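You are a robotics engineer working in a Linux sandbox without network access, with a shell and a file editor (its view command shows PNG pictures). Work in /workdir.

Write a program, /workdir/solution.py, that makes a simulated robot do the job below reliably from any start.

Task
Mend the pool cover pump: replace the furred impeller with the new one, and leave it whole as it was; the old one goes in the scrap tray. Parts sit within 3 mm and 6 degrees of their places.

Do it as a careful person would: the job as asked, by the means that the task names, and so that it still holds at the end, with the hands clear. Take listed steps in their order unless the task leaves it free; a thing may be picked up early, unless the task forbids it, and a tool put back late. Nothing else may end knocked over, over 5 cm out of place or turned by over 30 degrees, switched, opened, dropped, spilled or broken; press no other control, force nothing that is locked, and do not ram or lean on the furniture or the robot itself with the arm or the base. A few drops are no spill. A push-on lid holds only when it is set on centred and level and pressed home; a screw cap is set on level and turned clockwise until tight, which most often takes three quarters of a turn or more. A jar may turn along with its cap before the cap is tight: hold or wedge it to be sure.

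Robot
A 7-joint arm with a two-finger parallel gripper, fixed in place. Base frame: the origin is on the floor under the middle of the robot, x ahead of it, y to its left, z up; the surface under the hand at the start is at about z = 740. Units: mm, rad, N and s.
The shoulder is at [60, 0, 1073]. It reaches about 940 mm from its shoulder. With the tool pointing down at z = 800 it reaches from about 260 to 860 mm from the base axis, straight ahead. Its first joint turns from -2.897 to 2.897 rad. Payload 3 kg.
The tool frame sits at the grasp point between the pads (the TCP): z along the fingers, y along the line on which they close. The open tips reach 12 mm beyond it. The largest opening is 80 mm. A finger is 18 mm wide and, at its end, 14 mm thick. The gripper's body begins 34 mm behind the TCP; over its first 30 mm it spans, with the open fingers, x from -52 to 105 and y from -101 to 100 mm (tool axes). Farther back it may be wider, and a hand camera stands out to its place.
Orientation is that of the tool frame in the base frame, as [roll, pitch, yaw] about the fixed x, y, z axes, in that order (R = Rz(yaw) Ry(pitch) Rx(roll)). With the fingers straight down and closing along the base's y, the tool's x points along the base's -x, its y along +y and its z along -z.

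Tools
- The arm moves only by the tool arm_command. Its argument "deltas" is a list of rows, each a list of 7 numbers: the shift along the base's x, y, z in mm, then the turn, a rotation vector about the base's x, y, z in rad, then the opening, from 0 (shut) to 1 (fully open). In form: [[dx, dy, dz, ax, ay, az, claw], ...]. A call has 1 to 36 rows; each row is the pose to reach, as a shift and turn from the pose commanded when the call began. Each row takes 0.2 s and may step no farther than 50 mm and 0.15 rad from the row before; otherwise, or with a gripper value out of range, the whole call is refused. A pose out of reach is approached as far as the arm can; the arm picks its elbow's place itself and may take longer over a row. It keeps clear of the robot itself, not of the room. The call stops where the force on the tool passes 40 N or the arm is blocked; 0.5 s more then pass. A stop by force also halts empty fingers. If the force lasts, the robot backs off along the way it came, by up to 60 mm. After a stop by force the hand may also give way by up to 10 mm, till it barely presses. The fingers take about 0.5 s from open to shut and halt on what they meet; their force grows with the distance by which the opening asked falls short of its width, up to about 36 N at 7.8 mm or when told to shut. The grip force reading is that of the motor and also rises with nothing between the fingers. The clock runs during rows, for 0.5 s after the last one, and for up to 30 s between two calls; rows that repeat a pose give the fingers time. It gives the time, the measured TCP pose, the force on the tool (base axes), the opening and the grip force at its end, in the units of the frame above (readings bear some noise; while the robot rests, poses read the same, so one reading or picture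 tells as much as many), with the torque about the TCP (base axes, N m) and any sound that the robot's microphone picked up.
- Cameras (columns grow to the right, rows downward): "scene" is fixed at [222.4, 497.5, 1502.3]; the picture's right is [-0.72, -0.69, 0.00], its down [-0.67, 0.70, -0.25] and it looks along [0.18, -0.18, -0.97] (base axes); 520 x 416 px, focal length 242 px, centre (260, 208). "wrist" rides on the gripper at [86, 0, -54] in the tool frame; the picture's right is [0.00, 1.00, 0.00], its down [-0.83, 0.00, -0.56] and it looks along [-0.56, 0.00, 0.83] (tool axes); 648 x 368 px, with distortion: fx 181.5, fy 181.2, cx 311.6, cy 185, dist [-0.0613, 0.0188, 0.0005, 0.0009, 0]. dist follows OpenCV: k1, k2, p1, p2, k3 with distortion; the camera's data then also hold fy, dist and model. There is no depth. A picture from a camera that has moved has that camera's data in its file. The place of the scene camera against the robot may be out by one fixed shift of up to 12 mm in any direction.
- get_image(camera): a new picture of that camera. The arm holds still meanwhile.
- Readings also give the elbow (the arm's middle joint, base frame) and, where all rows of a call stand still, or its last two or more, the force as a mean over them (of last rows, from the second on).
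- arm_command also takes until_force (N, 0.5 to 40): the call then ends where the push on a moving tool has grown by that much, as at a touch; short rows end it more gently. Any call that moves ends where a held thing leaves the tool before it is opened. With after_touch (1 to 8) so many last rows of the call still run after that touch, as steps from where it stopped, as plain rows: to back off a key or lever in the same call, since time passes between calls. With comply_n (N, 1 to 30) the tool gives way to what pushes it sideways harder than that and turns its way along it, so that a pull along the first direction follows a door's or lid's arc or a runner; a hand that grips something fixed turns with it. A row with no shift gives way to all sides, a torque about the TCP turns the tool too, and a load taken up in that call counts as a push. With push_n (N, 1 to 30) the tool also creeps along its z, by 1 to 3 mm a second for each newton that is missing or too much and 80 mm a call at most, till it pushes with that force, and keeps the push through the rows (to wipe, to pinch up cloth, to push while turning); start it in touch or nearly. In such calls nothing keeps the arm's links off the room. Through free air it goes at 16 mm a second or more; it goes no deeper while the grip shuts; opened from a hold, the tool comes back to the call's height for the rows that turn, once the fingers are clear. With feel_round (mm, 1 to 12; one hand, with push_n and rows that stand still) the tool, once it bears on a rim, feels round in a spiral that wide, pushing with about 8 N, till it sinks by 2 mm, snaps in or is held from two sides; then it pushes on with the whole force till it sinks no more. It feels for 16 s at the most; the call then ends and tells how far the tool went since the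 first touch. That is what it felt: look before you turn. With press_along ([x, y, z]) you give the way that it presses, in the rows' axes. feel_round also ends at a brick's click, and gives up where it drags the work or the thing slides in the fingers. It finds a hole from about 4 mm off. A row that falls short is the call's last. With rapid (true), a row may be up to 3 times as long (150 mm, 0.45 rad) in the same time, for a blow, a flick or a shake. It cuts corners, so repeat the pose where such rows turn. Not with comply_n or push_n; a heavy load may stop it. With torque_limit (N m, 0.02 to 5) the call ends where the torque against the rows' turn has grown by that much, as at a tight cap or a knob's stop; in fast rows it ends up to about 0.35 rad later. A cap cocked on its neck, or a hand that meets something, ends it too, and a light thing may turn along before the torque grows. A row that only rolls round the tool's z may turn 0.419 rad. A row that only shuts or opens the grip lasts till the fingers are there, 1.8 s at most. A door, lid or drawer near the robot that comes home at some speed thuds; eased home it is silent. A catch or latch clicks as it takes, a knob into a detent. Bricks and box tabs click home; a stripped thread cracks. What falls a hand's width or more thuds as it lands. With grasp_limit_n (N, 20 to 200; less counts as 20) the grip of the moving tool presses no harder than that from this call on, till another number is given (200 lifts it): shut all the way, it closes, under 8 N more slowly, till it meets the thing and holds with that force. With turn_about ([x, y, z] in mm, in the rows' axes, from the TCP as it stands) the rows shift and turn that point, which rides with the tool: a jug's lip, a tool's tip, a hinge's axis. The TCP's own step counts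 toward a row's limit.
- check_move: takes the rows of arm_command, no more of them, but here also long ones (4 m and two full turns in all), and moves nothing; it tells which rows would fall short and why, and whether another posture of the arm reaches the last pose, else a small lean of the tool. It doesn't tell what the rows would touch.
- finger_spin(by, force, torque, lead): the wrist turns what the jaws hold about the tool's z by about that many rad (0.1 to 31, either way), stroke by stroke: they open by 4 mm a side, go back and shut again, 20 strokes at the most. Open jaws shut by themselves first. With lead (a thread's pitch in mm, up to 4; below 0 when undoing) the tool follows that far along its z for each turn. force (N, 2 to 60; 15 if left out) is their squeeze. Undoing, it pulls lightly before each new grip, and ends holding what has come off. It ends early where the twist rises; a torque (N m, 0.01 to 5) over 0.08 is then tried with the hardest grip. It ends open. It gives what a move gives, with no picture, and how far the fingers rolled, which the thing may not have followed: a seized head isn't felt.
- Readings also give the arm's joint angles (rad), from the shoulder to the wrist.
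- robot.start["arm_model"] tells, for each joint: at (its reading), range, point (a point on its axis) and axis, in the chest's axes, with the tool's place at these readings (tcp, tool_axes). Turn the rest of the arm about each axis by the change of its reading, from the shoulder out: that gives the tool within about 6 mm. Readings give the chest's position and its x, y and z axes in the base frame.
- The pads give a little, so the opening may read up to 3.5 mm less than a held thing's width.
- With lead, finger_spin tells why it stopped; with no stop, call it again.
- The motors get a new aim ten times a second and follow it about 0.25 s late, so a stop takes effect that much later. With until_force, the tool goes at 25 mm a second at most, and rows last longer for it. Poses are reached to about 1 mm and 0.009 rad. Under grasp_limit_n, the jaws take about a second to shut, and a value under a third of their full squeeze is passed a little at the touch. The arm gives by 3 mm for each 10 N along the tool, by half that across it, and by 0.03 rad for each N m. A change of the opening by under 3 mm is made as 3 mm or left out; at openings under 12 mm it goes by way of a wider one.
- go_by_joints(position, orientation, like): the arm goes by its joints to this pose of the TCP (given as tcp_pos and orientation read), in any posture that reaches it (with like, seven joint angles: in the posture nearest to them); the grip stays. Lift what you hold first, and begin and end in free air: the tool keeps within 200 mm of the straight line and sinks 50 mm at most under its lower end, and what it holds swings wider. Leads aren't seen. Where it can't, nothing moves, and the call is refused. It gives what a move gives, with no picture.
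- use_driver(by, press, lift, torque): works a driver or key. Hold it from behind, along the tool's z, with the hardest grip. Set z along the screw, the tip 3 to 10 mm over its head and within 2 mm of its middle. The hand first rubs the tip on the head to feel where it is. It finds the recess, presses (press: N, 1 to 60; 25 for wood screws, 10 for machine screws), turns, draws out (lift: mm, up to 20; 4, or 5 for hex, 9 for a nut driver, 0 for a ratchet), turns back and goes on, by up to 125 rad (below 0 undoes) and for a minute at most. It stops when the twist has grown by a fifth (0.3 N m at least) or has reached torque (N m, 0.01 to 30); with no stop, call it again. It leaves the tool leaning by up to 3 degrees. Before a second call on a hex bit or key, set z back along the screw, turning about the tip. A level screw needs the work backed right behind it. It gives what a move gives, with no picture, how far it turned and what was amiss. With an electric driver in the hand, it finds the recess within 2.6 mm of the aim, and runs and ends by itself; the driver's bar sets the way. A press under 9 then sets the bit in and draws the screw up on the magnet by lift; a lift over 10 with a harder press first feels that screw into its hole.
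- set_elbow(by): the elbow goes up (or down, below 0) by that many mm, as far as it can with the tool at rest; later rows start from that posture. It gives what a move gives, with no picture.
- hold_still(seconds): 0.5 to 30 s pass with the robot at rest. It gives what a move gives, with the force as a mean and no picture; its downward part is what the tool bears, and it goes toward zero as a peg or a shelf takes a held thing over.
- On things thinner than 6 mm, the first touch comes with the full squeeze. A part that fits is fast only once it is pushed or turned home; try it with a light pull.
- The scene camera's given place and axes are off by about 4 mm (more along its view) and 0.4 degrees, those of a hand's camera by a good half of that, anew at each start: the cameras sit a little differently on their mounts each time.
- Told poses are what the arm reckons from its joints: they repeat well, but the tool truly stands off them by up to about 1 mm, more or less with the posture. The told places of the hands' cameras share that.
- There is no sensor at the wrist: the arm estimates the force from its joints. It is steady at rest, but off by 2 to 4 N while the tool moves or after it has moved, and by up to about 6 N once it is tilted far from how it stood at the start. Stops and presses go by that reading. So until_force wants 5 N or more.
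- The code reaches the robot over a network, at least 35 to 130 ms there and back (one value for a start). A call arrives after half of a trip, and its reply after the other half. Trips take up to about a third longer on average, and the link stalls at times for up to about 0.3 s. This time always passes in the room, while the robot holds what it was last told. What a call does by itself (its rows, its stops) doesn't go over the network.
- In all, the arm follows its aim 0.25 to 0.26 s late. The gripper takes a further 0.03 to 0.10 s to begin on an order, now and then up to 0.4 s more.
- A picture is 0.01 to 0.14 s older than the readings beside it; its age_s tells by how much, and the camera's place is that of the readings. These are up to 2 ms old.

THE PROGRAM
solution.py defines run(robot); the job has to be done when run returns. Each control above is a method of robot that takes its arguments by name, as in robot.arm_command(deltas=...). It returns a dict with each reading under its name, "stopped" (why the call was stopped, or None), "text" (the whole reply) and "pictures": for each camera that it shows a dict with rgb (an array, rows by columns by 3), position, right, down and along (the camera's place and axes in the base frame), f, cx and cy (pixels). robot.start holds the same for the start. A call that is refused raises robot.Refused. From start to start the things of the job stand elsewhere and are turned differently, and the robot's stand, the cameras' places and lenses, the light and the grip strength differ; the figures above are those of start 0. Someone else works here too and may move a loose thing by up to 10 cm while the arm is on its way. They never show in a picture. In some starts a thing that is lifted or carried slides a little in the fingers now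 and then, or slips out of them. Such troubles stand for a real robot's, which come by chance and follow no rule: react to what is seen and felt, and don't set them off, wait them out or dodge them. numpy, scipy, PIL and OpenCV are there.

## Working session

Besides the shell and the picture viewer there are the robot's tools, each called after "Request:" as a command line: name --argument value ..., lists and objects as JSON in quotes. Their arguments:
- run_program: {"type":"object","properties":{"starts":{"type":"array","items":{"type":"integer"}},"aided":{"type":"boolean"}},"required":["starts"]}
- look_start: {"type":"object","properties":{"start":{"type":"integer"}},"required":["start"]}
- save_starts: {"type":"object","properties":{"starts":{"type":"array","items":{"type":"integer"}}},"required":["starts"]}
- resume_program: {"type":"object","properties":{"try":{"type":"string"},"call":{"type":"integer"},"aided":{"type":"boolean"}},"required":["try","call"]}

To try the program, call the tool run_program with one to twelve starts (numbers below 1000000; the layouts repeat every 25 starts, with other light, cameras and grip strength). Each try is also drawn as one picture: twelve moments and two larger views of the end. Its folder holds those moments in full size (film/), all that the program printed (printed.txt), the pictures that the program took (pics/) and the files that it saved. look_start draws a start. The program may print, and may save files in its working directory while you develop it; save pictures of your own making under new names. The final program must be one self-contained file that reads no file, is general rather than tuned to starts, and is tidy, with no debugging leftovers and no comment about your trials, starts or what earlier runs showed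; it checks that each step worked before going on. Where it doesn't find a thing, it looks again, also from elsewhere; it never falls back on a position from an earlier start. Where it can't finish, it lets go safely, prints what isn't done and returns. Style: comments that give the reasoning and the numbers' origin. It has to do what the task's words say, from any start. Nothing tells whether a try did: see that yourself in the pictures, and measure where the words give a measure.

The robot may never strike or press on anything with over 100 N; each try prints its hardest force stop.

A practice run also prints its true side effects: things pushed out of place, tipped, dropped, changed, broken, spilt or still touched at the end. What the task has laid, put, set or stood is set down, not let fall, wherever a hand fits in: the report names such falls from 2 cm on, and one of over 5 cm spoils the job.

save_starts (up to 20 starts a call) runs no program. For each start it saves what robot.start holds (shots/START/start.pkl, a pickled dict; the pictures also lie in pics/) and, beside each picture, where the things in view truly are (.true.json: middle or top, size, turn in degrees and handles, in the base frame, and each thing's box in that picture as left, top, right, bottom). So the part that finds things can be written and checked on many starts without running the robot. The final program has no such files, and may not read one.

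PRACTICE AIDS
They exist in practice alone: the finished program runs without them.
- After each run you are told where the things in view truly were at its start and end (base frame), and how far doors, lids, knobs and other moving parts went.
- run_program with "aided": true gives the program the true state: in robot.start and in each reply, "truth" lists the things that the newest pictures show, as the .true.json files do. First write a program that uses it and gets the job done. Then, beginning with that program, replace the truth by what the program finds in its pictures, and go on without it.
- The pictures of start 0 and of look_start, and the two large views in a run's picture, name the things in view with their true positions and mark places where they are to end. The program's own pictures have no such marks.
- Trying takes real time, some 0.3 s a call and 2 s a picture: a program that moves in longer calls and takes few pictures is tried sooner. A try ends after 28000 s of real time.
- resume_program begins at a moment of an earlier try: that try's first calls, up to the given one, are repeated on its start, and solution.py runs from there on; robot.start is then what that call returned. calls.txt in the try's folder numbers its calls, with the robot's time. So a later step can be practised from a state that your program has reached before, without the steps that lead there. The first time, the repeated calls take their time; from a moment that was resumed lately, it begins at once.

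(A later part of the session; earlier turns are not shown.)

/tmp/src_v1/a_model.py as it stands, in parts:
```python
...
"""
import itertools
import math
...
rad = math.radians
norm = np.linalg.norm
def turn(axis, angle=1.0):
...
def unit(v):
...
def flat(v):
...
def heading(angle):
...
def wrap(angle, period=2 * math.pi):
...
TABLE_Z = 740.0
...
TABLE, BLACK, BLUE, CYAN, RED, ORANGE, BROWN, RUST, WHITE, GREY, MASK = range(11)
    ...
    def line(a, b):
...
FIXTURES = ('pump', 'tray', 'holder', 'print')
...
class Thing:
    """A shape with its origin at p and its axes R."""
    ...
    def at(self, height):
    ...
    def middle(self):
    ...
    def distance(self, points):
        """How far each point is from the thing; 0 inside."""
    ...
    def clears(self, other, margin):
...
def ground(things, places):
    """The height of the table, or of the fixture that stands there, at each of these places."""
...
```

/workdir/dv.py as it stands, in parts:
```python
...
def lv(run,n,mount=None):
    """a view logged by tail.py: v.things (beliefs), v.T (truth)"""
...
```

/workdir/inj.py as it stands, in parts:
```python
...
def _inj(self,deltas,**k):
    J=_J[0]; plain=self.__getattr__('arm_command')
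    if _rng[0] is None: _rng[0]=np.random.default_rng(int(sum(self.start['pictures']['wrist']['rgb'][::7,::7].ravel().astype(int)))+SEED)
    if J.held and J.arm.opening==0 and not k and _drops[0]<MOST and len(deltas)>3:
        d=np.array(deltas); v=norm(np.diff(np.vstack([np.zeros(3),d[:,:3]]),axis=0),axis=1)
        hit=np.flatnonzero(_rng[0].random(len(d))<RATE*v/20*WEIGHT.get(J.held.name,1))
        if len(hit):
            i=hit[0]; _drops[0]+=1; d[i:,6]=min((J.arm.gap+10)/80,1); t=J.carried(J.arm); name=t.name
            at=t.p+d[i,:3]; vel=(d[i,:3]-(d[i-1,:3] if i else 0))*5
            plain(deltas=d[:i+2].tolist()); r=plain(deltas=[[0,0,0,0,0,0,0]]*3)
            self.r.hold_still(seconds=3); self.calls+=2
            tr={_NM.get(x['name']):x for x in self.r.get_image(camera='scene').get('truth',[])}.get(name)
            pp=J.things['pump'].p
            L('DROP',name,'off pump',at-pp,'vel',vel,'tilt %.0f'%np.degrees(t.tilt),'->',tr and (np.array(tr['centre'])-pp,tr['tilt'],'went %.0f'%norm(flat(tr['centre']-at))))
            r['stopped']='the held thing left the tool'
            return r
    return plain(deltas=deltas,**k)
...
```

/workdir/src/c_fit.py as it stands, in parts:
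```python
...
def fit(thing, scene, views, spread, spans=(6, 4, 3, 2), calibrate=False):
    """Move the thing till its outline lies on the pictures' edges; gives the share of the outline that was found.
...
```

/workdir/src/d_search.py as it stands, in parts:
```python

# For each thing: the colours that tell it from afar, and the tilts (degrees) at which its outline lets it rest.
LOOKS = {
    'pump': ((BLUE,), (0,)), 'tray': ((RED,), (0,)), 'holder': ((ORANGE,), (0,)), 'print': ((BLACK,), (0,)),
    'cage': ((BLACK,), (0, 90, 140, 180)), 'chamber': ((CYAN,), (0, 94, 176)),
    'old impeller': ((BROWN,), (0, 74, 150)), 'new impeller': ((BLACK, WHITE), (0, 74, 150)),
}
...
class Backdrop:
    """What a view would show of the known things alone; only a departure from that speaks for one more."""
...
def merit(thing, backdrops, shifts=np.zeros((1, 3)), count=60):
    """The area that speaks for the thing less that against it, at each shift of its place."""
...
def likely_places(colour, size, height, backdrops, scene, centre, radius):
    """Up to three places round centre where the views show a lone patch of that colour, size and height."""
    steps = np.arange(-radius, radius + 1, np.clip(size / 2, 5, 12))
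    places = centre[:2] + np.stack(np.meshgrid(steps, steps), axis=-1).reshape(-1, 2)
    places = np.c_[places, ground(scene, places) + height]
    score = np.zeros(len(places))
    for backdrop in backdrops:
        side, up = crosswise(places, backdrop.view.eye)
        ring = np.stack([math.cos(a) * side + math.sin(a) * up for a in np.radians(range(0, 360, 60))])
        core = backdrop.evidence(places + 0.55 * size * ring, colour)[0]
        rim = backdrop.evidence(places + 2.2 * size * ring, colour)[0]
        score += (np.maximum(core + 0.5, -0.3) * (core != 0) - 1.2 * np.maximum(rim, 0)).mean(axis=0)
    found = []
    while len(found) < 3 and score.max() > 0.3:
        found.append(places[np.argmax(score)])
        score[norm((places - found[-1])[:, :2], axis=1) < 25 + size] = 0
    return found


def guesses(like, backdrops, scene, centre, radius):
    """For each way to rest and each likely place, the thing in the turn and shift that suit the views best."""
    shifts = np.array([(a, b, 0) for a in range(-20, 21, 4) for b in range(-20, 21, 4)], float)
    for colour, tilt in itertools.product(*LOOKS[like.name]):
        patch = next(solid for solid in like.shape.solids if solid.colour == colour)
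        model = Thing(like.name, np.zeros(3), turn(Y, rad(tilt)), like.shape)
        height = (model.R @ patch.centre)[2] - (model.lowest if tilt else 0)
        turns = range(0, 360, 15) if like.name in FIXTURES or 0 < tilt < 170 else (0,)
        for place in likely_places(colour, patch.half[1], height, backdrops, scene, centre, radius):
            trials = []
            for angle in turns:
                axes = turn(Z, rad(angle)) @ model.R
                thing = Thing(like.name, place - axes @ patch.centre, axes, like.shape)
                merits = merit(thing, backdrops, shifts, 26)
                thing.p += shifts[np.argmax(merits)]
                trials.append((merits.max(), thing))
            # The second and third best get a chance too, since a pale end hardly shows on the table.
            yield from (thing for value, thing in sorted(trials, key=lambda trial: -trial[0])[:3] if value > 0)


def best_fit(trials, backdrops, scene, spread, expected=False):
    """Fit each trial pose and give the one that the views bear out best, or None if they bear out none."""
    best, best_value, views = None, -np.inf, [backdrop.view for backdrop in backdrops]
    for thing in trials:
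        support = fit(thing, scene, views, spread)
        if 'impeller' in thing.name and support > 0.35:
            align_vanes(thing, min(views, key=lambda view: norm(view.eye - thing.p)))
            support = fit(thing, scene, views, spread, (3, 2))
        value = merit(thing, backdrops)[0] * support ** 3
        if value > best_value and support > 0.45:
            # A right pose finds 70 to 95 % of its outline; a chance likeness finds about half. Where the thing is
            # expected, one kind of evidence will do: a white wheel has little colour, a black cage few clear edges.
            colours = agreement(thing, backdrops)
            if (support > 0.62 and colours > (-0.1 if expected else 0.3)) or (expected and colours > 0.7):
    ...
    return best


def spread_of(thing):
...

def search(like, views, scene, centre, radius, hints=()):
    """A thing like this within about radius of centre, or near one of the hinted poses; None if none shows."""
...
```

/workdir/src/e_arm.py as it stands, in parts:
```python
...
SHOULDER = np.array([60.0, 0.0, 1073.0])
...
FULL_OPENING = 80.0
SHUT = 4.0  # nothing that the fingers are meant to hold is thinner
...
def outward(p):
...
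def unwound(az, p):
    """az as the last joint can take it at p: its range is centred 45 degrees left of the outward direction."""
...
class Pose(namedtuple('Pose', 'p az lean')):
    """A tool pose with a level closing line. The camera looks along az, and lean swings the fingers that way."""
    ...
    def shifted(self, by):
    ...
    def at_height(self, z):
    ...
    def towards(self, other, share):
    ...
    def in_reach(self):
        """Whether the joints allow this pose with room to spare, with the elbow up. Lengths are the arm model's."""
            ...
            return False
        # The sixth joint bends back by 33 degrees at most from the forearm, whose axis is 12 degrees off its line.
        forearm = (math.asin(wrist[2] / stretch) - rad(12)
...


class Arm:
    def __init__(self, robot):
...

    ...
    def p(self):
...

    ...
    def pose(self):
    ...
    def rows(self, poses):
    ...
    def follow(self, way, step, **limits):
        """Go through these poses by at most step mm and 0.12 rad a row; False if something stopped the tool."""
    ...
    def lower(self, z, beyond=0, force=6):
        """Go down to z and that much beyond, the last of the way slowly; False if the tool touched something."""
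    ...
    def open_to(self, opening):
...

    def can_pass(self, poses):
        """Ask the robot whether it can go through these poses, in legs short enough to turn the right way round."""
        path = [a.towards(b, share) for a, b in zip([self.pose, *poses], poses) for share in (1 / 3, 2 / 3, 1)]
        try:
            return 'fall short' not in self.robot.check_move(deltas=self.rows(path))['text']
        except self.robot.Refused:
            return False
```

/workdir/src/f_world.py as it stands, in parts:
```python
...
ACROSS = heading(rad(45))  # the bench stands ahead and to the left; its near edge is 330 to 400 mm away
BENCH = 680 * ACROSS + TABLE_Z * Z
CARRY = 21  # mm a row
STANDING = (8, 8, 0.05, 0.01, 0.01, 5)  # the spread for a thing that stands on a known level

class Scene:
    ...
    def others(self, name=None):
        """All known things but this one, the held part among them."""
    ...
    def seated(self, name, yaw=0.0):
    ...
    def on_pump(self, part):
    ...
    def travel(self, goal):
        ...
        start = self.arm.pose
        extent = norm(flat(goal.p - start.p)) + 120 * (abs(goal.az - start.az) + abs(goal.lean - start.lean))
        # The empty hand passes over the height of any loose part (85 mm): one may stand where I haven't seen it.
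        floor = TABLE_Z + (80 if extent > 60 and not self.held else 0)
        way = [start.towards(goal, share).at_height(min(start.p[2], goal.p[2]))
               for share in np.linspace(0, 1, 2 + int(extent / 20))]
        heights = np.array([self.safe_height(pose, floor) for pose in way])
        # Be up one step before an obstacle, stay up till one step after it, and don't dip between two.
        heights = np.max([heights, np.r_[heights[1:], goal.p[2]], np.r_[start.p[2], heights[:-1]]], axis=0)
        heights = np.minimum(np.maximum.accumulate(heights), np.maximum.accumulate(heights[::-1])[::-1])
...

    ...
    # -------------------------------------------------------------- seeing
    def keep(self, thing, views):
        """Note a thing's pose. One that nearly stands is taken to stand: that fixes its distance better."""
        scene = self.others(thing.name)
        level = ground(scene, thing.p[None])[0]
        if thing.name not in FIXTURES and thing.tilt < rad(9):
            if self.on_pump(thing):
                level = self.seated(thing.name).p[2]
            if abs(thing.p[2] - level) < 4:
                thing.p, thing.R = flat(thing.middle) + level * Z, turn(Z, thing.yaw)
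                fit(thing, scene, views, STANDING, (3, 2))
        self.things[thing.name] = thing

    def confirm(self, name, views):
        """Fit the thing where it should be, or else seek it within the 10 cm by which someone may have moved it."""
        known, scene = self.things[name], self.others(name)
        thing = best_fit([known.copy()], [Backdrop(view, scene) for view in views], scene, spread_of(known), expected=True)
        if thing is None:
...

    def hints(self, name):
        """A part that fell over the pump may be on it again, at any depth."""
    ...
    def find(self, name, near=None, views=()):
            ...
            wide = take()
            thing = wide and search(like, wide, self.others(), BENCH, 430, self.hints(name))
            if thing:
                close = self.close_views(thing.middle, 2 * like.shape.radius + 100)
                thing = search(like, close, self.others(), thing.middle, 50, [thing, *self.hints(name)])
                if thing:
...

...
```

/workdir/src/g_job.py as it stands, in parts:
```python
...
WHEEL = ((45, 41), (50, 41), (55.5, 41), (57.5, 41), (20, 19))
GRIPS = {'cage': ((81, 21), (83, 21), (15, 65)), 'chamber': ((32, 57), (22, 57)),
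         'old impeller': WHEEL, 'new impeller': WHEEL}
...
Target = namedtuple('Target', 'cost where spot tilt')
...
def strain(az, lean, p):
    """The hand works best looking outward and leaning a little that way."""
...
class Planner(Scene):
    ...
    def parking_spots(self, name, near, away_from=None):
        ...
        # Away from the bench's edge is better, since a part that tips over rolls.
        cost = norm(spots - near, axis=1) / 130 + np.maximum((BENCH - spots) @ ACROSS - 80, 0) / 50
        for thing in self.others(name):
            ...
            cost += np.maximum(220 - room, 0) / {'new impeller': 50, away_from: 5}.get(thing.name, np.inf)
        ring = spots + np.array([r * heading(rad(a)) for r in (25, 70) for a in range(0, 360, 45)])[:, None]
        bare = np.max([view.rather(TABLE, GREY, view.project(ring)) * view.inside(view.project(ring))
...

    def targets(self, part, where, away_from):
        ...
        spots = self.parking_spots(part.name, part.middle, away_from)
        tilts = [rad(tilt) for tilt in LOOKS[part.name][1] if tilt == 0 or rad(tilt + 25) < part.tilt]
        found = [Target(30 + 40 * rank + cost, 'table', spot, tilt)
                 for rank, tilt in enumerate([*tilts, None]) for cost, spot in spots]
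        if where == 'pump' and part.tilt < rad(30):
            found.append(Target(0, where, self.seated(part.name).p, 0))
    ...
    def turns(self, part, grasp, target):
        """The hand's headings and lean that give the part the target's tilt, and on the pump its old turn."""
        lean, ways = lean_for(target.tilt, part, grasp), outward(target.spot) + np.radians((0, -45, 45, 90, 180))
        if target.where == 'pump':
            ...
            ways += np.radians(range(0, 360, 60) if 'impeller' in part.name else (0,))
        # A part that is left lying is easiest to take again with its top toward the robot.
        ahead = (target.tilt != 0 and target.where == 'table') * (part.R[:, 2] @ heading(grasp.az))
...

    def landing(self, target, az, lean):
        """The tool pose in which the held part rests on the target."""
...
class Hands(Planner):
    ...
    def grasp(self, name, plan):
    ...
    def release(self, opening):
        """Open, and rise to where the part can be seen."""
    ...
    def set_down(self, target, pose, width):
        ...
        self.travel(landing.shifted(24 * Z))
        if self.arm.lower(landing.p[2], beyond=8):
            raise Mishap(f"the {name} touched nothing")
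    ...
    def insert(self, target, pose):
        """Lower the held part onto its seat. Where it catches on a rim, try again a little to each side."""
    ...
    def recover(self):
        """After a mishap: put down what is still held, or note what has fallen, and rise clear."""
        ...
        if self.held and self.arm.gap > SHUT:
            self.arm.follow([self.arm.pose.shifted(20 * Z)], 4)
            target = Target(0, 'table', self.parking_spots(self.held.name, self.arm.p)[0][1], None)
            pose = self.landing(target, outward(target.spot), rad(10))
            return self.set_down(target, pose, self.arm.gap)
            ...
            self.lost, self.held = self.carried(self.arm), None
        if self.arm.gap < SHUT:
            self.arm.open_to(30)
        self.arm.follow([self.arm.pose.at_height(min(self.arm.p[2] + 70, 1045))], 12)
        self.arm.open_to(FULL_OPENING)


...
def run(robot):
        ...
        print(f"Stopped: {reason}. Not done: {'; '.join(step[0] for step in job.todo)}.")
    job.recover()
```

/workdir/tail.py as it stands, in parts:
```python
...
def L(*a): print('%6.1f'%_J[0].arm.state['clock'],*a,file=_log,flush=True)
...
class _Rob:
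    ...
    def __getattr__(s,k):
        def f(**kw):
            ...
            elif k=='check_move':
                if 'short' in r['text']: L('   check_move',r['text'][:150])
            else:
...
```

View /tmp/m.png

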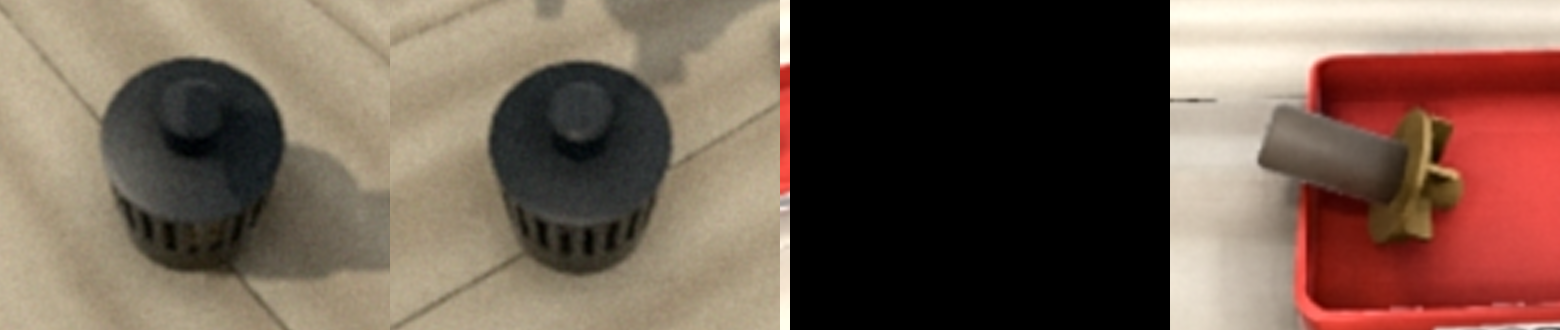

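```bash
cd /workdir; cat > ed.py <<'EOF'
def sub(f,a,b,n=1):
    f='/workdir/src/'+f; s=open(f).read(); assert s.count(a)>=1,(f,a); open(f,'w').write(s.replace(a,b,n))
def between(f,a,b,new):
    f='/workdir/src/'+f; s=open(f).read(); i=s.index(a); j=s.index(b,i) if b else len(s); open(f,'w').write(s[:i]+new+s[j:])
EOF
python - <<'EOF'
from ed import *
f='d_search.py'
between(f,'# For each thing: the colours','PALE =','''# ------------------------------------------------------------------ finding things
# The colours that tell each thing from afar.
CUES = {'pump': (BLUE,), 'tray': (RED,), 'holder': (ORANGE,), 'print': (BLACK,),
        'cage': (BLACK,), 'chamber': (CYAN,), 'old impeller': (BROWN,), 'new impeller': (BLACK, WHITE)}
# The tilts (degrees) at which each part's outline lets it rest on the table.
RESTS = {'cage': (0, 90, 141, 180), 'chamber': (0, 90, 180), 'old impeller': (0, 74, 150), 'new impeller': (0, 74, 150)}
''')
between(f,'def guesses(','def best_fit','''def guesses(like, tilts, backdrops, scene, centre, radius):
    """For each tilt and each likely place, the thing in the turns and shifts that suit the views best."""
    shifts = np.array([(a, b, 0) for a in range(-20, 21, 4) for b in range(-20, 21, 4)], float)
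    for colour, tilt in itertools.product(CUES[like.name], tilts):
        patch = next(solid for solid in like.shape.solids if solid.colour == colour)
        model = Thing(like.name, np.zeros(3), turn(Y, rad(tilt)), like.shape)
        height = (model.R @ patch.centre)[2] - (model.lowest if tilt else 0)
        turns = range(0, 360, 15) if like.name in FIXTURES or 0 < tilt < 180 else (0,)
        for place in likely_places(colour, patch.half[1], height, backdrops, scene, centre, radius):
            trials = []
            for angle in turns:
                axes = turn(Z, rad(angle)) @ model.R
                thing = Thing(like.name, place - axes @ patch.centre, axes, like.shape)
                merits = merit(thing, backdrops, shifts, 26)
                thing.p += shifts[np.argmax(merits)]
                trials.append((merits.max(), thing))
            # The second and third best get a chance too, since a pale end hardly shows on the table.
            yield from (trial for trial in sorted(trials, key=lambda trial: -trial[0])[:3] if trial[0] > 0)


def can_be(thing, scene):
    """A part is neither sunk in the table nor afloat."""
    low = thing.lowest - TABLE_Z
    return thing.name in FIXTURES or -6 < low < 9 or low > 0 and not all(thing.clears(other, 9) for other in scene)


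''')
sub(f,'''        value = merit(thing, backdrops)[0] * support ** 3
        if value > best_value and support > 0.45:''','''        value = max(merit(thing, backdrops)[0], 1) * support ** 3
        if value > best_value and support > 0.45 and can_be(thing, [*scene, views[0].hand]):''')
sub(f,'best, best_value, views = None, -np.inf,','best, best_value, views = None, 0,')
between(f,'def search(',None,'''def search(like, views, scene, centre, radius, hints=(), leaning=False):
    """A thing like this within about radius of centre, or near one of the hinted poses; None if none shows."""
    where = [Backdrop(view, scene) for view in views], scene, centre, radius
    trials = list(guesses(like, RESTS.get(like.name, (0,)), *where))
    if leaning and like.name in RESTS:  # a fallen part may have come to rest against something, at any tilt
        trials += sorted(guesses(like, (25, 50, 105, 125, 165), *where), key=lambda trial: -trial[0])[:10]
    return best_fit([*hints, *(thing for _, thing in trials)], where[0], scene, spread_of(like))
''')
f='e_arm.py'
between(f,'        # The sixth joint bends back','class Arm','''        # The forearm's axis is 12 degrees off its line. Where the tool points nearly along it or beyond it,
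        # the wrist flips over, and then runs into its limits.
        forearm = (math.asin(wrist[2] / stretch) - rad(12)
                   - math.acos((stretch ** 2 + fore ** 2 - upper ** 2) / (2 * stretch * fore)))
        bend, aside = wrap(forearm - math.atan2(axis[2], axis @ out)), math.asin(abs(axis @ np.cross(Z, out)))
        return ((bend > rad(6) or aside > rad(15) and bend > -aside)
                and abs(self.az - outward(self.p) - rad(45)) < rad(155))


def legs(start, goal):
    """Pairs of poses that lead to goal. A hand that leans far is righted on the way, so that the wrist can't flip."""
    corners = [start, goal]
    if norm(flat(goal.p - start.p)) > 60 or abs(goal.az - start.az) > rad(15):
        corners[1:1] = [pose._replace(lean=np.clip(pose.lean, rad(-11), rad(11))) for pose in corners]
    return zip(corners, corners[1:])


def extent(a, b):
    """About how far the hand's parts move sideways between two poses."""
    return norm(flat(b.p - a.p)) + 120 * (abs(b.az - a.az) + abs(b.lean - a.lean))


''')
between(f,'    def can_pass',None,'''    def can_pass(self, poses):
        """Ask the robot whether it can go through these poses, in steps short enough to turn the right way round."""
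        path = []
        for start, goal in zip([self.pose, *poses], poses):
            for a, b in legs(start, goal):
                count = math.ceil((abs(b.az - a.az) + abs(b.lean - a.lean) + norm(b.p - a.p) / 400) / 0.9)
                path += [a.towards(b, (k + 1) / count) for k in range(count)]
        try:
            return 'fall short' not in self.robot.check_move(deltas=self.rows(path))['text']
        except self.robot.Refused:
            return False

    def unflip(self):
        """Should the wrist have flipped over all the same, rise and go by the joints to the usual posture."""
        if abs(self.state['joint angles'][4]) > 2.5:
            way = outward(self.p)
            self.follow([Pose(self.p + 150 * Z, way, rad(45))], 20)
            goal = Pose(flat(SHOULDER) + 450 * heading(way) + 1100 * Z, way, 0.0)
            self.state = self.robot.go_by_joints(position=goal.p.tolist(), like=[way, -0.3, 0, 2.3, 0, 1, 0],
                                                 orientation=Rotation.from_matrix(goal.R).as_euler('xyz').tolist())
''')
f='f_world.py'
between(f,"        extent = norm(flat(goal.p","        heights = np.array([self.safe","""        # The empty hand passes over the height of any loose part (85 mm): one may stand where I haven't seen it.
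        floor = TABLE_Z + (80 if extent(start, goal) > 60 and not self.held else 0)
        way = [start]
        for a, b in legs(start, goal):
            way += [a.towards(b, share) for share in np.linspace(0, 1, 1 + math.ceil(extent(a, b) / 20))[1:]]
        way = [pose.at_height(min(start.p[2], goal.p[2])) for pose in way]
""")
between(f,'    def keep(','    def confirm','''    def keep(self, thing, views):
        """Note a thing's pose. A part that nearly rests in a known way is taken to: that fixes its distance better."""
        if thing.name in RESTS:
            scene = self.others(thing.name)
            rest = min(np.radians(RESTS[thing.name]), key=lambda tilt: abs(tilt - thing.tilt))
            R = turn(unit(np.cross(Z, thing.R[:, 2])), rest - thing.tilt) @ thing.R
            resting = Thing(thing.name, thing.middle - R @ thing.shape.centre, R)
            level = self.seated(thing.name).p[2] if self.on_pump(thing) else ground(scene, resting.middle[None])[0]
            drop = (resting.lowest if rest else resting.p[2]) - level
            if abs(rest - thing.tilt) < rad(8) and abs(drop) < 4:
                resting.p -= drop * Z
                if fit(resting, scene, views, RESTING, (3, 2)) > 0.45:
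                    thing = resting
        self.things[thing.name] = thing

''')
sub(f,'STANDING = (8, 8, 0.05, 0.01, 0.01, 5)  # the spread for a thing that stands on a known level','RESTING = (8, 8, 0.05, 0.01, 0.01, 5)  # the spread for a part whose height and tilt are known')
sub(f,"search(like, wide, self.others(), BENCH, 430, self.hints(name))","search(like, wide, self.others(), BENCH, 480, self.hints(name), leaning=True)")
sub(f,"[thing, *self.hints(name)])","[thing, *self.hints(name)], leaning=True)")
f='g_job.py'
between(f,"        cost = norm(spots - near","        ring = spots","""        cost = norm(spots - near, axis=1) / 100 + np.maximum((BENCH - spots) @ ACROSS - 80, 0) / 50
        for thing in self.others(name):
            room = np.min([thing.distance(spots + up * Z) for up in (5, 30, 60)], axis=0)
            # The hand's body reaches 100 mm to each side, its open fingers 65; the body passes over low things.
            cost += np.maximum((75 if thing.name in ('tray', 'holder') else 110) - room, 0) / 10 + (room < 55) * 50
            # The new impeller tips over easily, and standing it up again takes more room.
            cost += np.maximum(200 - room, 0) / {'new impeller': 70, away_from: 5}.get(thing.name, np.inf)
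""")
between(f,"        tilts = [rad(tilt) for tilt in LOOKS","        if where == 'pump' and part.tilt","""        found = []
        for rank, rest in enumerate(tilt for tilt in RESTS[part.name] if tilt == 0 or rad(tilt + 25) < part.tilt):
            # Let go 15 degrees short, a part settles by itself; not so an impeller on its narrow foot.
            for short in (0, 15) if part.tilt > rad(30) and (rest or 'impeller' not in part.name) else (0,):
                found += [Target(30 + 40 * rank + short + cost, 'table', spot, rad(rest + short)) for cost, spot in spots]
        found += [Target(150 + cost, 'table', spot, None) for cost, spot in spots if norm(flat(spot - part.middle)) > 50]
""")
between(f,"        # A part that is left lying is easiest","    def landing","""        # A part that is left lying is easiest to stand up with its axis across the arm.
        ahead = (target.tilt != 0 and target.where == 'table') * (part.R[:, 2] @ heading(grasp.az))
        for az in (unwound(way, target.spot) for way in ways) if abs(lean) < rad(76) else ():
            yield strain(az, lean, target.spot) + 8 * abs(ahead * math.cos(az - outward(target.spot))), az, lean

""")
sub(f,"np.radians((0, -45, 45, 90, 180))","np.radians((0, -45, 45, -90, 90, 180))")
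sub(f,"'chamber': ((32, 57), (22, 57))","'chamber': ((28, 57), (32, 57), (36, 57), (20, 57))")
sub(f,"beyond=8):","beyond=25):")
sub(f,"""        if self.arm.gap < SHUT:
            self.arm.open_to(30)
        self.arm.follow([self.arm.pose.at_height(min(self.arm.p[2] + 70, 1045))], 12)
        self.arm.open_to(FULL_OPENING)
""","""        self.withdraw()

    def withdraw(self):
        if self.arm.gap < SHUT:
            self.arm.open_to(30)
        self.arm.follow([self.arm.pose.at_height(min(self.arm.p[2] + 70, 1045))], 12)
        self.arm.open_to(FULL_OPENING)
        self.arm.unflip()

    def let_go(self):
        \"\"\"Whatever state things are in: leave nothing in the hand, and the hand clear.\"\"\"
        with contextlib.suppress(Mishap, Stuck, self.robot.Refused):
            if self.held:
                self.recover()
        with contextlib.suppress(Mishap, self.robot.Refused):
            if self.held:
                self.arm.lower(TABLE_Z + 12)
                self.release(min(self.arm.gap + 20, FULL_OPENING))
        with contextlib.suppress(Mishap, self.robot.Refused):
            self.withdraw()
""")
sub(f,"""            self.arm.follow([self.arm.pose.shifted(20 * Z)], 4)
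            target""","""            self.arm.follow([self.arm.pose.shifted(20 * Z)], 4)
            self.arm.unflip()
            target""")
sub(f,"outward(target.spot), rad(10))","outward(target.spot), 0.0)")
sub(f,"    job.recover()\n","    job.let_go()\n")
sub('a_model.py','import itertools','import contextlib\nimport itertools')
s=open('inj.py').read()
s=s.replace("plain(deltas=d[:i+2].tolist()); r=plain(deltas=[[0,0,0,0,0,0,0]]*3)\n            self.r.hold_still(seconds=3); self.calls+=2","plain(deltas=d[:i+2].tolist()); self.r.hold_still(seconds=3); r=plain(deltas=[[0,0,0,0,0,0,0]]*3); self.calls+=2")
open('inj.py','w').write(s)
s=open('tail.py').read()
s=s.replace("if 'short' in r['text']: L('   check_move',r['text'][:150])","if 'short' in r['text']: L('   check_move',r['text'].split('(',1)[1][:45])")
open('tail.py','w').write(s)
EOF
./mk.sh dev inj.py; cat > /tmp/a.py <<'EOF'
import sys,json,time; sys.path.insert(0,'/workdir')
from dv import *
np.set_printoptions(suppress=True,precision=1)
for z in (770,860,950):
  print(z,[(r,[ (min(L),max(L)) if L else None for az in (0,45,90) for L in [[l for l in range(-75,76,5) if Pose(flat(SHOULDER)+r*X+z*Z,rad(az),rad(l)).in_reach()]]]) for r in (470,550,650,750,820)])
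for r,ns,name in (('019_start19',(13,14),'cage'),('019_start16',(24,),'old impeller'),('019_start16',(25,26),'old impeller')):
    vs=[lv(r,n) for n in ns]; t0=time.time(); sc=[x for k,x in vs[0].things.items() if k!=name]
    t=search(Thing(name,BENCH),vs,sc,BENCH,480,leaning=True)
    print(r,ns,t and (t.at(30),np.degrees(t.tilt)),vs[0].truth.get(name,{}).get('centre'),time.time()-t0)
EOF
export OMP_NUM_THREADS=1 OPENBLAS_NUM_THREADS=1; python /tmp/a.py
```

```text
770 [(470, [(-75, 5), (-75, 30), (-75, 75)]), (550, [(-60, 10), (-75, 45), (-75, 75)]), (650, [(-30, 15), (-45, 60), (-75, 75)]), (750, [(-5, 25), (-10, 70), (-50, 50)]), (820, [(15, 30), (20, 75), None])]
860 [(470, [(-75, 10), (-75, 45), (-75, 75)]), (550, [(-60, 15), (-75, 55), (-75, 75)]), (650, [(-35, 20), (-45, 65), (-75, 75)]), (750, [(-10, 30), (-10, 75), (-65, 65)]), (820, [(10, 35), (15, 75), None])]
950 [(470, [(-75, 20), (-75, 40), (-75, 75)]), (550, [(-60, 25), (-75, 65), (-75, 75)]), (650, [(-30, 30), (-45, 70), (-75, 75)]), (750, [(-5, 35), (-10, 75), (-75, 75)]), (820, [(15, 40), (15, 75), None])]
019_start19 (13, 14) (array([325.8, 366. , 769.1]), np.float64(0.4869401814735107)) [326.0, 365.0, 782.0] 5.320749044418335
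019_start16 (24,) (array([169.5, 818.8, 763.8]), np.float64(74.90682874628529)) [166.0, 813.0, 769.0] 2.8799819946289062
019_start16 (25, 26) (array([165.5, 812.8, 769.2]), np.float64(110.23178653711624)) [166.0, 813.0, 769.0] 3.952094793319702
```

```bash
cd /workdir; ls; wc -l src/*.py; cat mk.sh; cat inj.py; cat lg.sh
```

```text
ba.py
dv.py
e1.py
e10.py
e2.py
e3.py
e4.py
e5.py
e6.py
e7.py
e8.py
e9.py
ed.py
hist.py
inj.py
lg.sh
lib.py
lib2.py
mk.sh
mont.py
pics
pr.sh
runs
shots
solution.py
src
start0
summ.py
t1.py
t2.py
t3.py
t4.py
t5.py
t6.py
t7.py
t8.py
t9.py
tail.py
  232 src/a_model.py
   94 src/b_view.py
   95 src/c_fit.py
  142 src/d_search.py
  194 src/e_arm.py
  236 src/f_world.py
  431 src/g_job.py
 1424 total
#!/bin/bash
# mk.sh dev: with logging; mk.sh: the plain program
cd /workdir; cat src/*.py > solution.py; [ "$1" = dev ] && cat tail.py $2 >> solution.py; python -c "import ast;ast.parse(open('solution.py').read())"

# ---- development: let go of the part at random moments, to practise the recovery
RATE,MOST=0.012,4
_rng=[None]; _drops=[0]
def _inj(self,deltas,**k):
    J=_J[0]; plain=self.__getattr__('arm_command')
    if _rng[0] is None: _rng[0]=np.random.default_rng(int(sum(self.start['pictures']['wrist']['rgb'][::7,::7].ravel().astype(int)))+SEED)
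    if J.held and J.arm.opening==0 and not k and _drops[0]<MOST and len(deltas)>3:
        d=np.array(deltas); v=norm(np.diff(np.vstack([np.zeros(3),d[:,:3]]),axis=0),axis=1)
        hit=np.flatnonzero(_rng[0].random(len(d))<RATE*v/20*WEIGHT.get(J.held.name,1))
        if len(hit):
            i=hit[0]; _drops[0]+=1; d[i:,6]=min((J.arm.gap+10)/80,1); t=J.carried(J.arm); name=t.name
            at=t.p+d[i,:3]; vel=(d[i,:3]-(d[i-1,:3] if i else 0))*5
            plain(deltas=d[:i+2].tolist()); self.r.hold_still(seconds=3); r=plain(deltas=[[0,0,0,0,0,0,0]]*3); self.calls+=2
            tr={_NM.get(x['name']):x for x in self.r.get_image(camera='scene').get('truth',[])}.get(name)
            pp=J.things['pump'].p
            L('DROP',name,'off pump',at-pp,'vel',vel,'tilt %.0f'%np.degrees(t.tilt),'->',tr and (np.array(tr['centre'])-pp,tr['tilt'],'went %.0f'%norm(flat(tr['centre']-at))))
            r['stopped']='the held thing left the tool'
            return r
    return plain(deltas=deltas,**k)
_Rob.arm_command=_inj
SEED=0
WEIGHT={'cage':2,'chamber':2}
#!/bin/bash
# lg.sh run [pattern]: the log without the routine lines
for d in /workdir/runs/$1*; do echo "== $d"; grep -E "${2:-!!|FIND|NOT CONF|is_in|snap|thud|mount|END|check_move|left the tool|passed|Trace}" $d/log.txt | sed -e 's/the force on the tool changed by as much as was asked; the commanded pose now lies on the r[a-z]* \[\]/TOUCH/' | cut -c1-${3:-170}; done
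```

```bash
cd /workdir; cat src/a_model.py src/b_view.py
```

```text
"""Mend the pool cover pump: swap the furred impeller for the new one and close the pump again.

The cage and the chamber (which keeps its foam) are pulled off and parked, the old impeller is set in the scrap
tray, the new one is lowered into the well, and chamber and cage are pressed home again. Every thing is modelled
by a few drums and blocks. The same models serve to find it in the hand camera's pictures and to keep the hand
clear of it. Units: mm, rad, N; places are in the base frame.
"""
import contextlib
import itertools
import math
from collections import namedtuple
from functools import cached_property, lru_cache, partial

import cv2
import numpy as np
from scipy.spatial.transform import Rotation

X, Y, Z = np.eye(3)
rad = math.radians
norm = np.linalg.norm


def turn(axis, angle=1.0):
    return Rotation.from_rotvec(np.asarray(axis, float) * angle).as_matrix()


def unit(v):
    return v / np.maximum(norm(v, axis=-1, keepdims=True), 1e-9)


def flat(v):
    return np.array([v[0], v[1], 0.0])


def bearing(v):
    return math.atan2(v[1], v[0])


def heading(angle):
    return np.array([math.cos(angle), math.sin(angle), 0.0])


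def wrap(angle, period=2 * math.pi):
    return (angle + period / 2) % period - period / 2


# ------------------------------------------------------------------ shapes
TABLE_Z = 740.0
# Materials. TABLE also stands for any other background; MASK hides what is behind it and is itself not read.
TABLE, BLACK, BLUE, CYAN, RED, ORANGE, BROWN, RUST, WHITE, GREY, MASK = range(11)

Solid = namedtuple('Solid', 'colour round half centre axes')


def drum(colour, width, z0, z1, axes=np.eye(3), at=np.zeros(3)):
    return Solid(colour, True, np.array([width, width, z1 - z0]) / 2, at + axes @ Z * (z0 + z1) / 2, axes)


def block(colour, length, width, z0, z1, axes=np.eye(3), at=np.zeros(3)):
    return Solid(colour, False, np.array([length, width, z1 - z0]) / 2, at + axes @ Z * (z0 + z1) / 2, axes)


def outline(solid, eye, spacing):
    """Points and tangents on a solid's edges and on its contour as seen from eye, all in its own axes."""
    def line(a, b):
        count = max(2, int(norm(b - a) / spacing))
        share = (np.arange(count)[:, None] + 0.5) / count
        return a + share * (b - a), np.tile(unit(b - a), (count, 1))

    half, pieces = solid.half, []
    if solid.round:
        angle = np.linspace(0, 2 * math.pi, max(12, int(2 * math.pi * half[0] / spacing)), endpoint=False)
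        ring = np.stack([np.cos(angle), np.sin(angle), 0 * angle], axis=1)
        pieces += [(ring * half[0] + s * half[2] * Z, np.cross(Z, ring)) for s in (-1, 1)]
        away = math.hypot(eye[0], eye[1])
        for s in (-1, 1) if away > half[0] else ():
            side = heading(bearing(eye) + s * math.acos(half[0] / away)) * half[0]
            pieces.append(line(side - half[2] * Z, side + half[2] * Z))
    else:
        for k in range(3):
            for s, t in ((-1, -1), (-1, 1), (1, -1), (1, 1)):
                pieces.append(line(half * np.roll([-1, s, t], k), half * np.roll([1, s, t], k)))
    return np.vstack([p for p, _ in pieces]), np.vstack([t for _, t in pieces])


class Shape:
    def __init__(self, *solids):
        self.solids = solids
        self.edges = np.vstack([s.centre + outline(s, 1e4 * X, 3)[0] @ s.axes.T for s in solids])
        self.centre = (self.edges.min(axis=0) + self.edges.max(axis=0)) / 2
        self.radius = norm(self.edges - self.centre, axis=1).max() + 2


def impeller(wheel, magnet):
    vanes = [block(wheel, 41.6, 1.6, 41, 52, turn(Z, rad(a))) for a in (0, 60, 120)]
    return Shape(drum(magnet, 19, 0.5, 38), drum(wheel, 42, 40, 41.5), drum(wheel, 11.5, 38, 60.5), *vanes)


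# Sizes are those of the outlines in close pictures, so rounded edges make a few of them a little small.
# Each shape stands on its origin, with z up.
SLOPE = turn(Y, rad(25))  # the leaflet leans back by this much
FACING = SLOPE @ turn(Y, rad(-90))
SHAPES = {
    # Base plate, motor box, round housing, collar, outlet.
    'pump': Shape(block(BLACK, 115, 115, 6.5, 7.5), block(BLUE, 87, 87, 12, 49), drum(BLUE, 85.6, 49, 87),
                  drum(BLACK, 50, 87, 93.5), drum(BLACK, 17, 42, 76, turn(Y, rad(90)), 68 * Z)),
    'cage': Shape(drum(BLACK, 65, 0, 66), drum(BLACK, 21.5, 66, 84)),
    'chamber': Shape(drum(GREY, 58, 0.5, 31), drum(CYAN, 49.7, 32, 57.5), drum(GREY, 24, 57.5, 59.5)),
    'old impeller': impeller(BROWN, RUST),
    'new impeller': impeller(WHITE, BLACK),
    'tray': Shape(block(RED, 126, 106, 2, 4), *(block(RED, 2, 104, 2, 25, at=s * 63.5 * X) for s in (-1, 1)),
                  *(block(RED, 124, 2, 2, 25, at=s * 53.5 * Y) for s in (-1, 1))),
    'holder': Shape(block(ORANGE, 70, 70, 0, 9.5), drum(ORANGE, 34, 9.5, 32)),
    # The leaflet is found by its print of the pump from above. Its other prints would pass for parts, hence the mask.
    'print': Shape(drum(BLACK, 57, 0.2, 0.3, FACING, 64 * SLOPE[:, 2]),
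                   block(BLUE, 82, 82, 0.1, 0.2, FACING, 64 * SLOPE[:, 2]),
                   block(BLACK, 103, 103, 0, 0.1, FACING, 64 * SLOPE[:, 2])),
    'leaflet': Shape(block(MASK, 8, 440, 0, 310, SLOPE, 119 * Y)),
}
FIXTURES = ('pump', 'tray', 'holder', 'print')


def fingers(gap):
    """In the tool frame: each has a pad, and a shank that slants outward behind it."""
    for side in (-1, 1):
        yield block(MASK, 18, 14, -8, 12, at=side * (gap / 2 + 7) * Y)
        yield block(MASK, 20, 16, -48, 0, turn(X, side * rad(28)), side * (gap / 2 + 8.5) * Y + 2 * Z)


@lru_cache(maxsize=None)
def hand_in_sight(gap):
    return Shape(block(MASK, 70, 204, -70, -34, at=-17 * X), *fingers(gap - 1))


@lru_cache(maxsize=None)
def hand_bulk(gap):
    """Body and camera as the robot's data give them, with some room to spare, and the wrist behind them."""
    return Shape(block(MASK, 94, 212, -100, -35, at=-9 * X), block(MASK, 72, 100, -100, -39, at=73 * X),
                 drum(MASK, 140, -260, -100), *fingers(gap))


class Thing:
    """A shape with its origin at p and its axes R."""

    def __init__(self, name, p, R=np.eye(3), shape=None):
        self.name, self.p, self.R, self.shape = name, np.array(p, float), R, shape or SHAPES[name]

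    def copy(self):
        return Thing(self.name, self.p, self.R, self.shape)

    def at(self, height):
        return self.p + height * self.R[:, 2]

    @property
    def middle(self):
        return self.p + self.R @ self.shape.centre

    @property
    def tilt(self):
        return math.acos(np.clip(self.R[2, 2], -1, 1))

    @property
    def yaw(self):
        return math.atan2(self.R[1, 0] - self.R[0, 1], self.R[0, 0] + self.R[1, 1])

    @property
    def edges(self):
        return self.p + self.shape.edges @ self.R.T

    @property
    def lowest(self):
        return self.p[2] + (self.shape.edges @ self.R[2]).min()

    def solids(self):
        """Each solid with its middle and axes in the base frame."""
        return [(s, self.p + self.R @ s.centre, self.R @ s.axes) for s in self.shape.solids]

    def distance(self, points):
        """How far each point is from the thing; 0 inside."""
        least = np.inf
        for solid, centre, axes in self.solids():
            local = np.abs((points - centre) @ axes)
            if solid.round:
                local[:, 0], local[:, 1] = np.hypot(local[:, 0], local[:, 1]), 0
            least = np.minimum(least, norm(np.maximum(local - solid.half, 0), axis=1))
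        return least

    def clears(self, other, margin):
        if norm(self.middle - other.middle) > self.shape.radius + other.shape.radius + margin:
            return True
        return other.distance(self.edges).min() >= margin and self.distance(other.edges).min() >= margin


def entry_depth(solid, origin, rays):
    """How far each ray (in the solid's axes) runs till it enters the solid; inf if it misses."""
    rays = np.where(np.abs(rays) < 1e-9, 1e-9, rays)
    a, b = (-solid.half - origin) / rays, (solid.half - origin) / rays
    near, far = np.minimum(a, b), np.maximum(a, b)
    if solid.round:
        square = rays[:, 0] ** 2 + rays[:, 1] ** 2
        closest = -(rays[:, :2] @ origin[:2]) / square
        chord = closest ** 2 - (origin[:2] @ origin[:2] - solid.half[0] ** 2) / square
        root = np.sqrt(np.maximum(chord, 0))
        near = np.maximum(closest - root, near[:, 2])
        far = np.where(chord > 0, np.minimum(closest + root, far[:, 2]), -1)
    else:
        near, far = near.max(axis=1), far.min(axis=1)
    return np.where((near < far) & (near > 0), near, np.inf)


def cast(things, origin, rays):
    """What each unit ray meets first: its depth, its colour and the id of that solid."""
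    depth, colour, owner = np.full(len(rays), np.inf), np.full(len(rays), TABLE), np.zeros(len(rays), np.int64)
    for thing in things:
        to = thing.middle - origin
        some = np.flatnonzero(to @ to - np.maximum(rays @ to, 0) ** 2 < thing.shape.radius ** 2)
        for solid, centre, axes in thing.solids() if len(some) else ():
            found = entry_depth(solid, (origin - centre) @ axes, rays[some] @ axes)
            nearer = found < depth[some]
            hit = some[nearer]
            depth[hit], colour[hit], owner[hit] = found[nearer], solid.colour, id(solid)
    return depth, colour, owner


def ground(things, places):
    """The height of the table, or of the fixture that stands there, at each of these places."""
    heights = np.full(len(places), TABLE_Z)
    for thing in things:
        if thing.name in FIXTURES:
            sky = thing.p + 1e5 * Z  # rays from this far up are as good as plumb lines
            heights = np.maximum(heights, sky[2] - cast([thing], sky, unit(np.c_[places[:, :2], heights] - sky))[0])
    return heights


# ------------------------------------------------------------------ pictures
# Mean and spread of (brightness, blueness, greenness) of each material, relative to the table's wood.
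TONES = {
    TABLE: ((0.90, 0.00, 0.000), (0.17, 0.030, 0.010)),
    BLACK: ((0.14, 0.12, -0.020), (0.10, 0.200, 0.040)),
    BLUE: ((0.44, 1.04, -0.060), (0.14, 0.190, 0.030)),
    CYAN: ((0.45, 1.12, 0.045), (0.13, 0.130, 0.030)),
    RED: ((0.48, -1.03, -0.460), (0.18, 0.190, 0.080)),
    ORANGE: ((0.64, -0.46, 0.020), (0.25, 0.130, 0.025)),
    BROWN: ((0.21, -0.56, 0.100), (0.13, 0.110, 0.040)),
    RUST: ((0.13, -0.45, -0.130), (0.07, 0.180, 0.070)),
    WHITE: ((0.85, 0.08, -0.004), (0.32, 0.030, 0.010)),
    GREY: ((0.54, 0.18, -0.024), (0.17, 0.065, 0.015)),
}


class View:
    """One picture of the hand camera. mount is the camera's correction (shift, turn), shared by all views."""

    def __init__(self, picture, hand, mount):
        self.rgb = picture['rgb'].astype(np.float32)
        self.told_eye = np.array(picture['position'], float)
        self.told_axes = np.stack([picture[k] for k in ('right', 'down', 'along')], axis=1)
        self.f = np.array([picture['f'], picture.get('fy', picture['f'])])
        self.centre = np.array([picture['cx'], picture['cy']]) - 0.5  # cx, cy count from the first pixel's corner
        self.dist = np.array(picture.get('dist', np.zeros(5)), float)
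        self.hand, self.mount = hand, mount

    @property
    def eye(self):
        return self.told_eye + self.told_axes @ self.mount[:3]

    @property
    def axes(self):
        return self.told_axes @ turn(self.mount[3:])

    def project(self, points):
        q = (points - self.eye) @ self.axes
        # Points beside or behind the camera are put far outside the picture.
        x, y = (np.clip(q[..., k] / np.maximum(q[..., 2], 1e-3), -4, 4) for k in (0, 1))
        k1, k2, p1, p2, k3 = self.dist
        r2 = x * x + y * y
        scale = 1 + r2 * (k1 + r2 * (k2 + r2 * k3))
        bent = np.stack([x * scale + 2 * p1 * x * y + p2 * (r2 + 2 * x * x),
                         y * scale + 2 * p2 * x * y + p1 * (r2 + 2 * y * y)], axis=-1)
        return bent * self.f + self.centre

    def rays(self, pixels):
        bent = ((pixels - self.centre) / self.f).reshape(-1, 1, 2)
        straight = cv2.undistortPointsIter(bent, np.eye(3), self.dist, None, None, (cv2.TERM_CRITERIA_COUNT, 20, 0))
        return unit(np.c_[straight.reshape(-1, 2), np.ones(len(bent))]) @ self.axes.T

    def inside(self, pixels, margin=3):
        rows, columns = self.rgb.shape[:2]
        return ((pixels > margin) & (pixels < np.array([columns, rows]) - 1 - margin)).all(axis=-1)

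    def sample(self, pixels):
        return cv2.remap(self.rgb, pixels.astype(np.float32), None, cv2.INTER_LINEAR, borderMode=cv2.BORDER_REPLICATE)

    def grid(self, step):
        rows, columns = self.rgb.shape[:2]
        return np.stack(np.meshgrid(np.arange(0., columns, step), np.arange(0., rows, step)), axis=-1).reshape(-1, 2)

    @cached_property
    def tones(self):
        """Brightness, blueness and greenness of each pixel, all relative to the table's colour."""
        rays = self.rays(self.grid(8))
        below = self.rgb[::8, ::8].reshape(-1, 3)[(rays[:, 2] < -0.3) & (cast([self.hand], self.eye, rays)[1] != MASK)]
        light = below.mean(axis=1) + 1
        tint = below / light[:, None]
        # The table fills most of the picture, so its tint is the commonest one: close in on it.
        usual = np.median(tint, axis=0)
        for width in (0.1, 0.05):
            alike = np.abs(tint - usual).max(axis=1) <= max(width, np.abs(tint - usual).max(axis=1).min())
            usual = np.median(tint[alike], axis=0)
        red, green, blue = cv2.split(cv2.GaussianBlur(self.rgb, (0, 0), 0.6) / (usual * np.percentile(light[alike], 60)).astype(np.float32))
        level = (red + green + blue) / 3
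        return np.stack([level, (blue - red) / (level + 0.2), (green - (red + blue) / 2) / (level + 0.2)], axis=-1)

    @cached_property
    def fits(self):
        """For each material and pixel, how well the colour suits it: 1 at its mean, near 0 far from it."""
        return np.stack([(1 + (((self.tones - np.float32(mean)) / np.float32(spread)) ** 2).sum(axis=-1) / 6) ** -4
                         for mean, spread in TONES.values()])

    def rather(self, colour, other, pixels):
        """From -1 to 1: do these pixels show colour rather than other?"""
        rows, columns = self.rgb.shape[:2]
        u = np.clip(np.rint(pixels[..., 0]).astype(int), 0, columns - 1)
        v = np.clip(np.rint(pixels[..., 1]).astype(int), 0, rows - 1)
        one, two = self.fits[colour, v, u], self.fits[other, v, u]
        return (one - two) / (one + two + 0.004)
```

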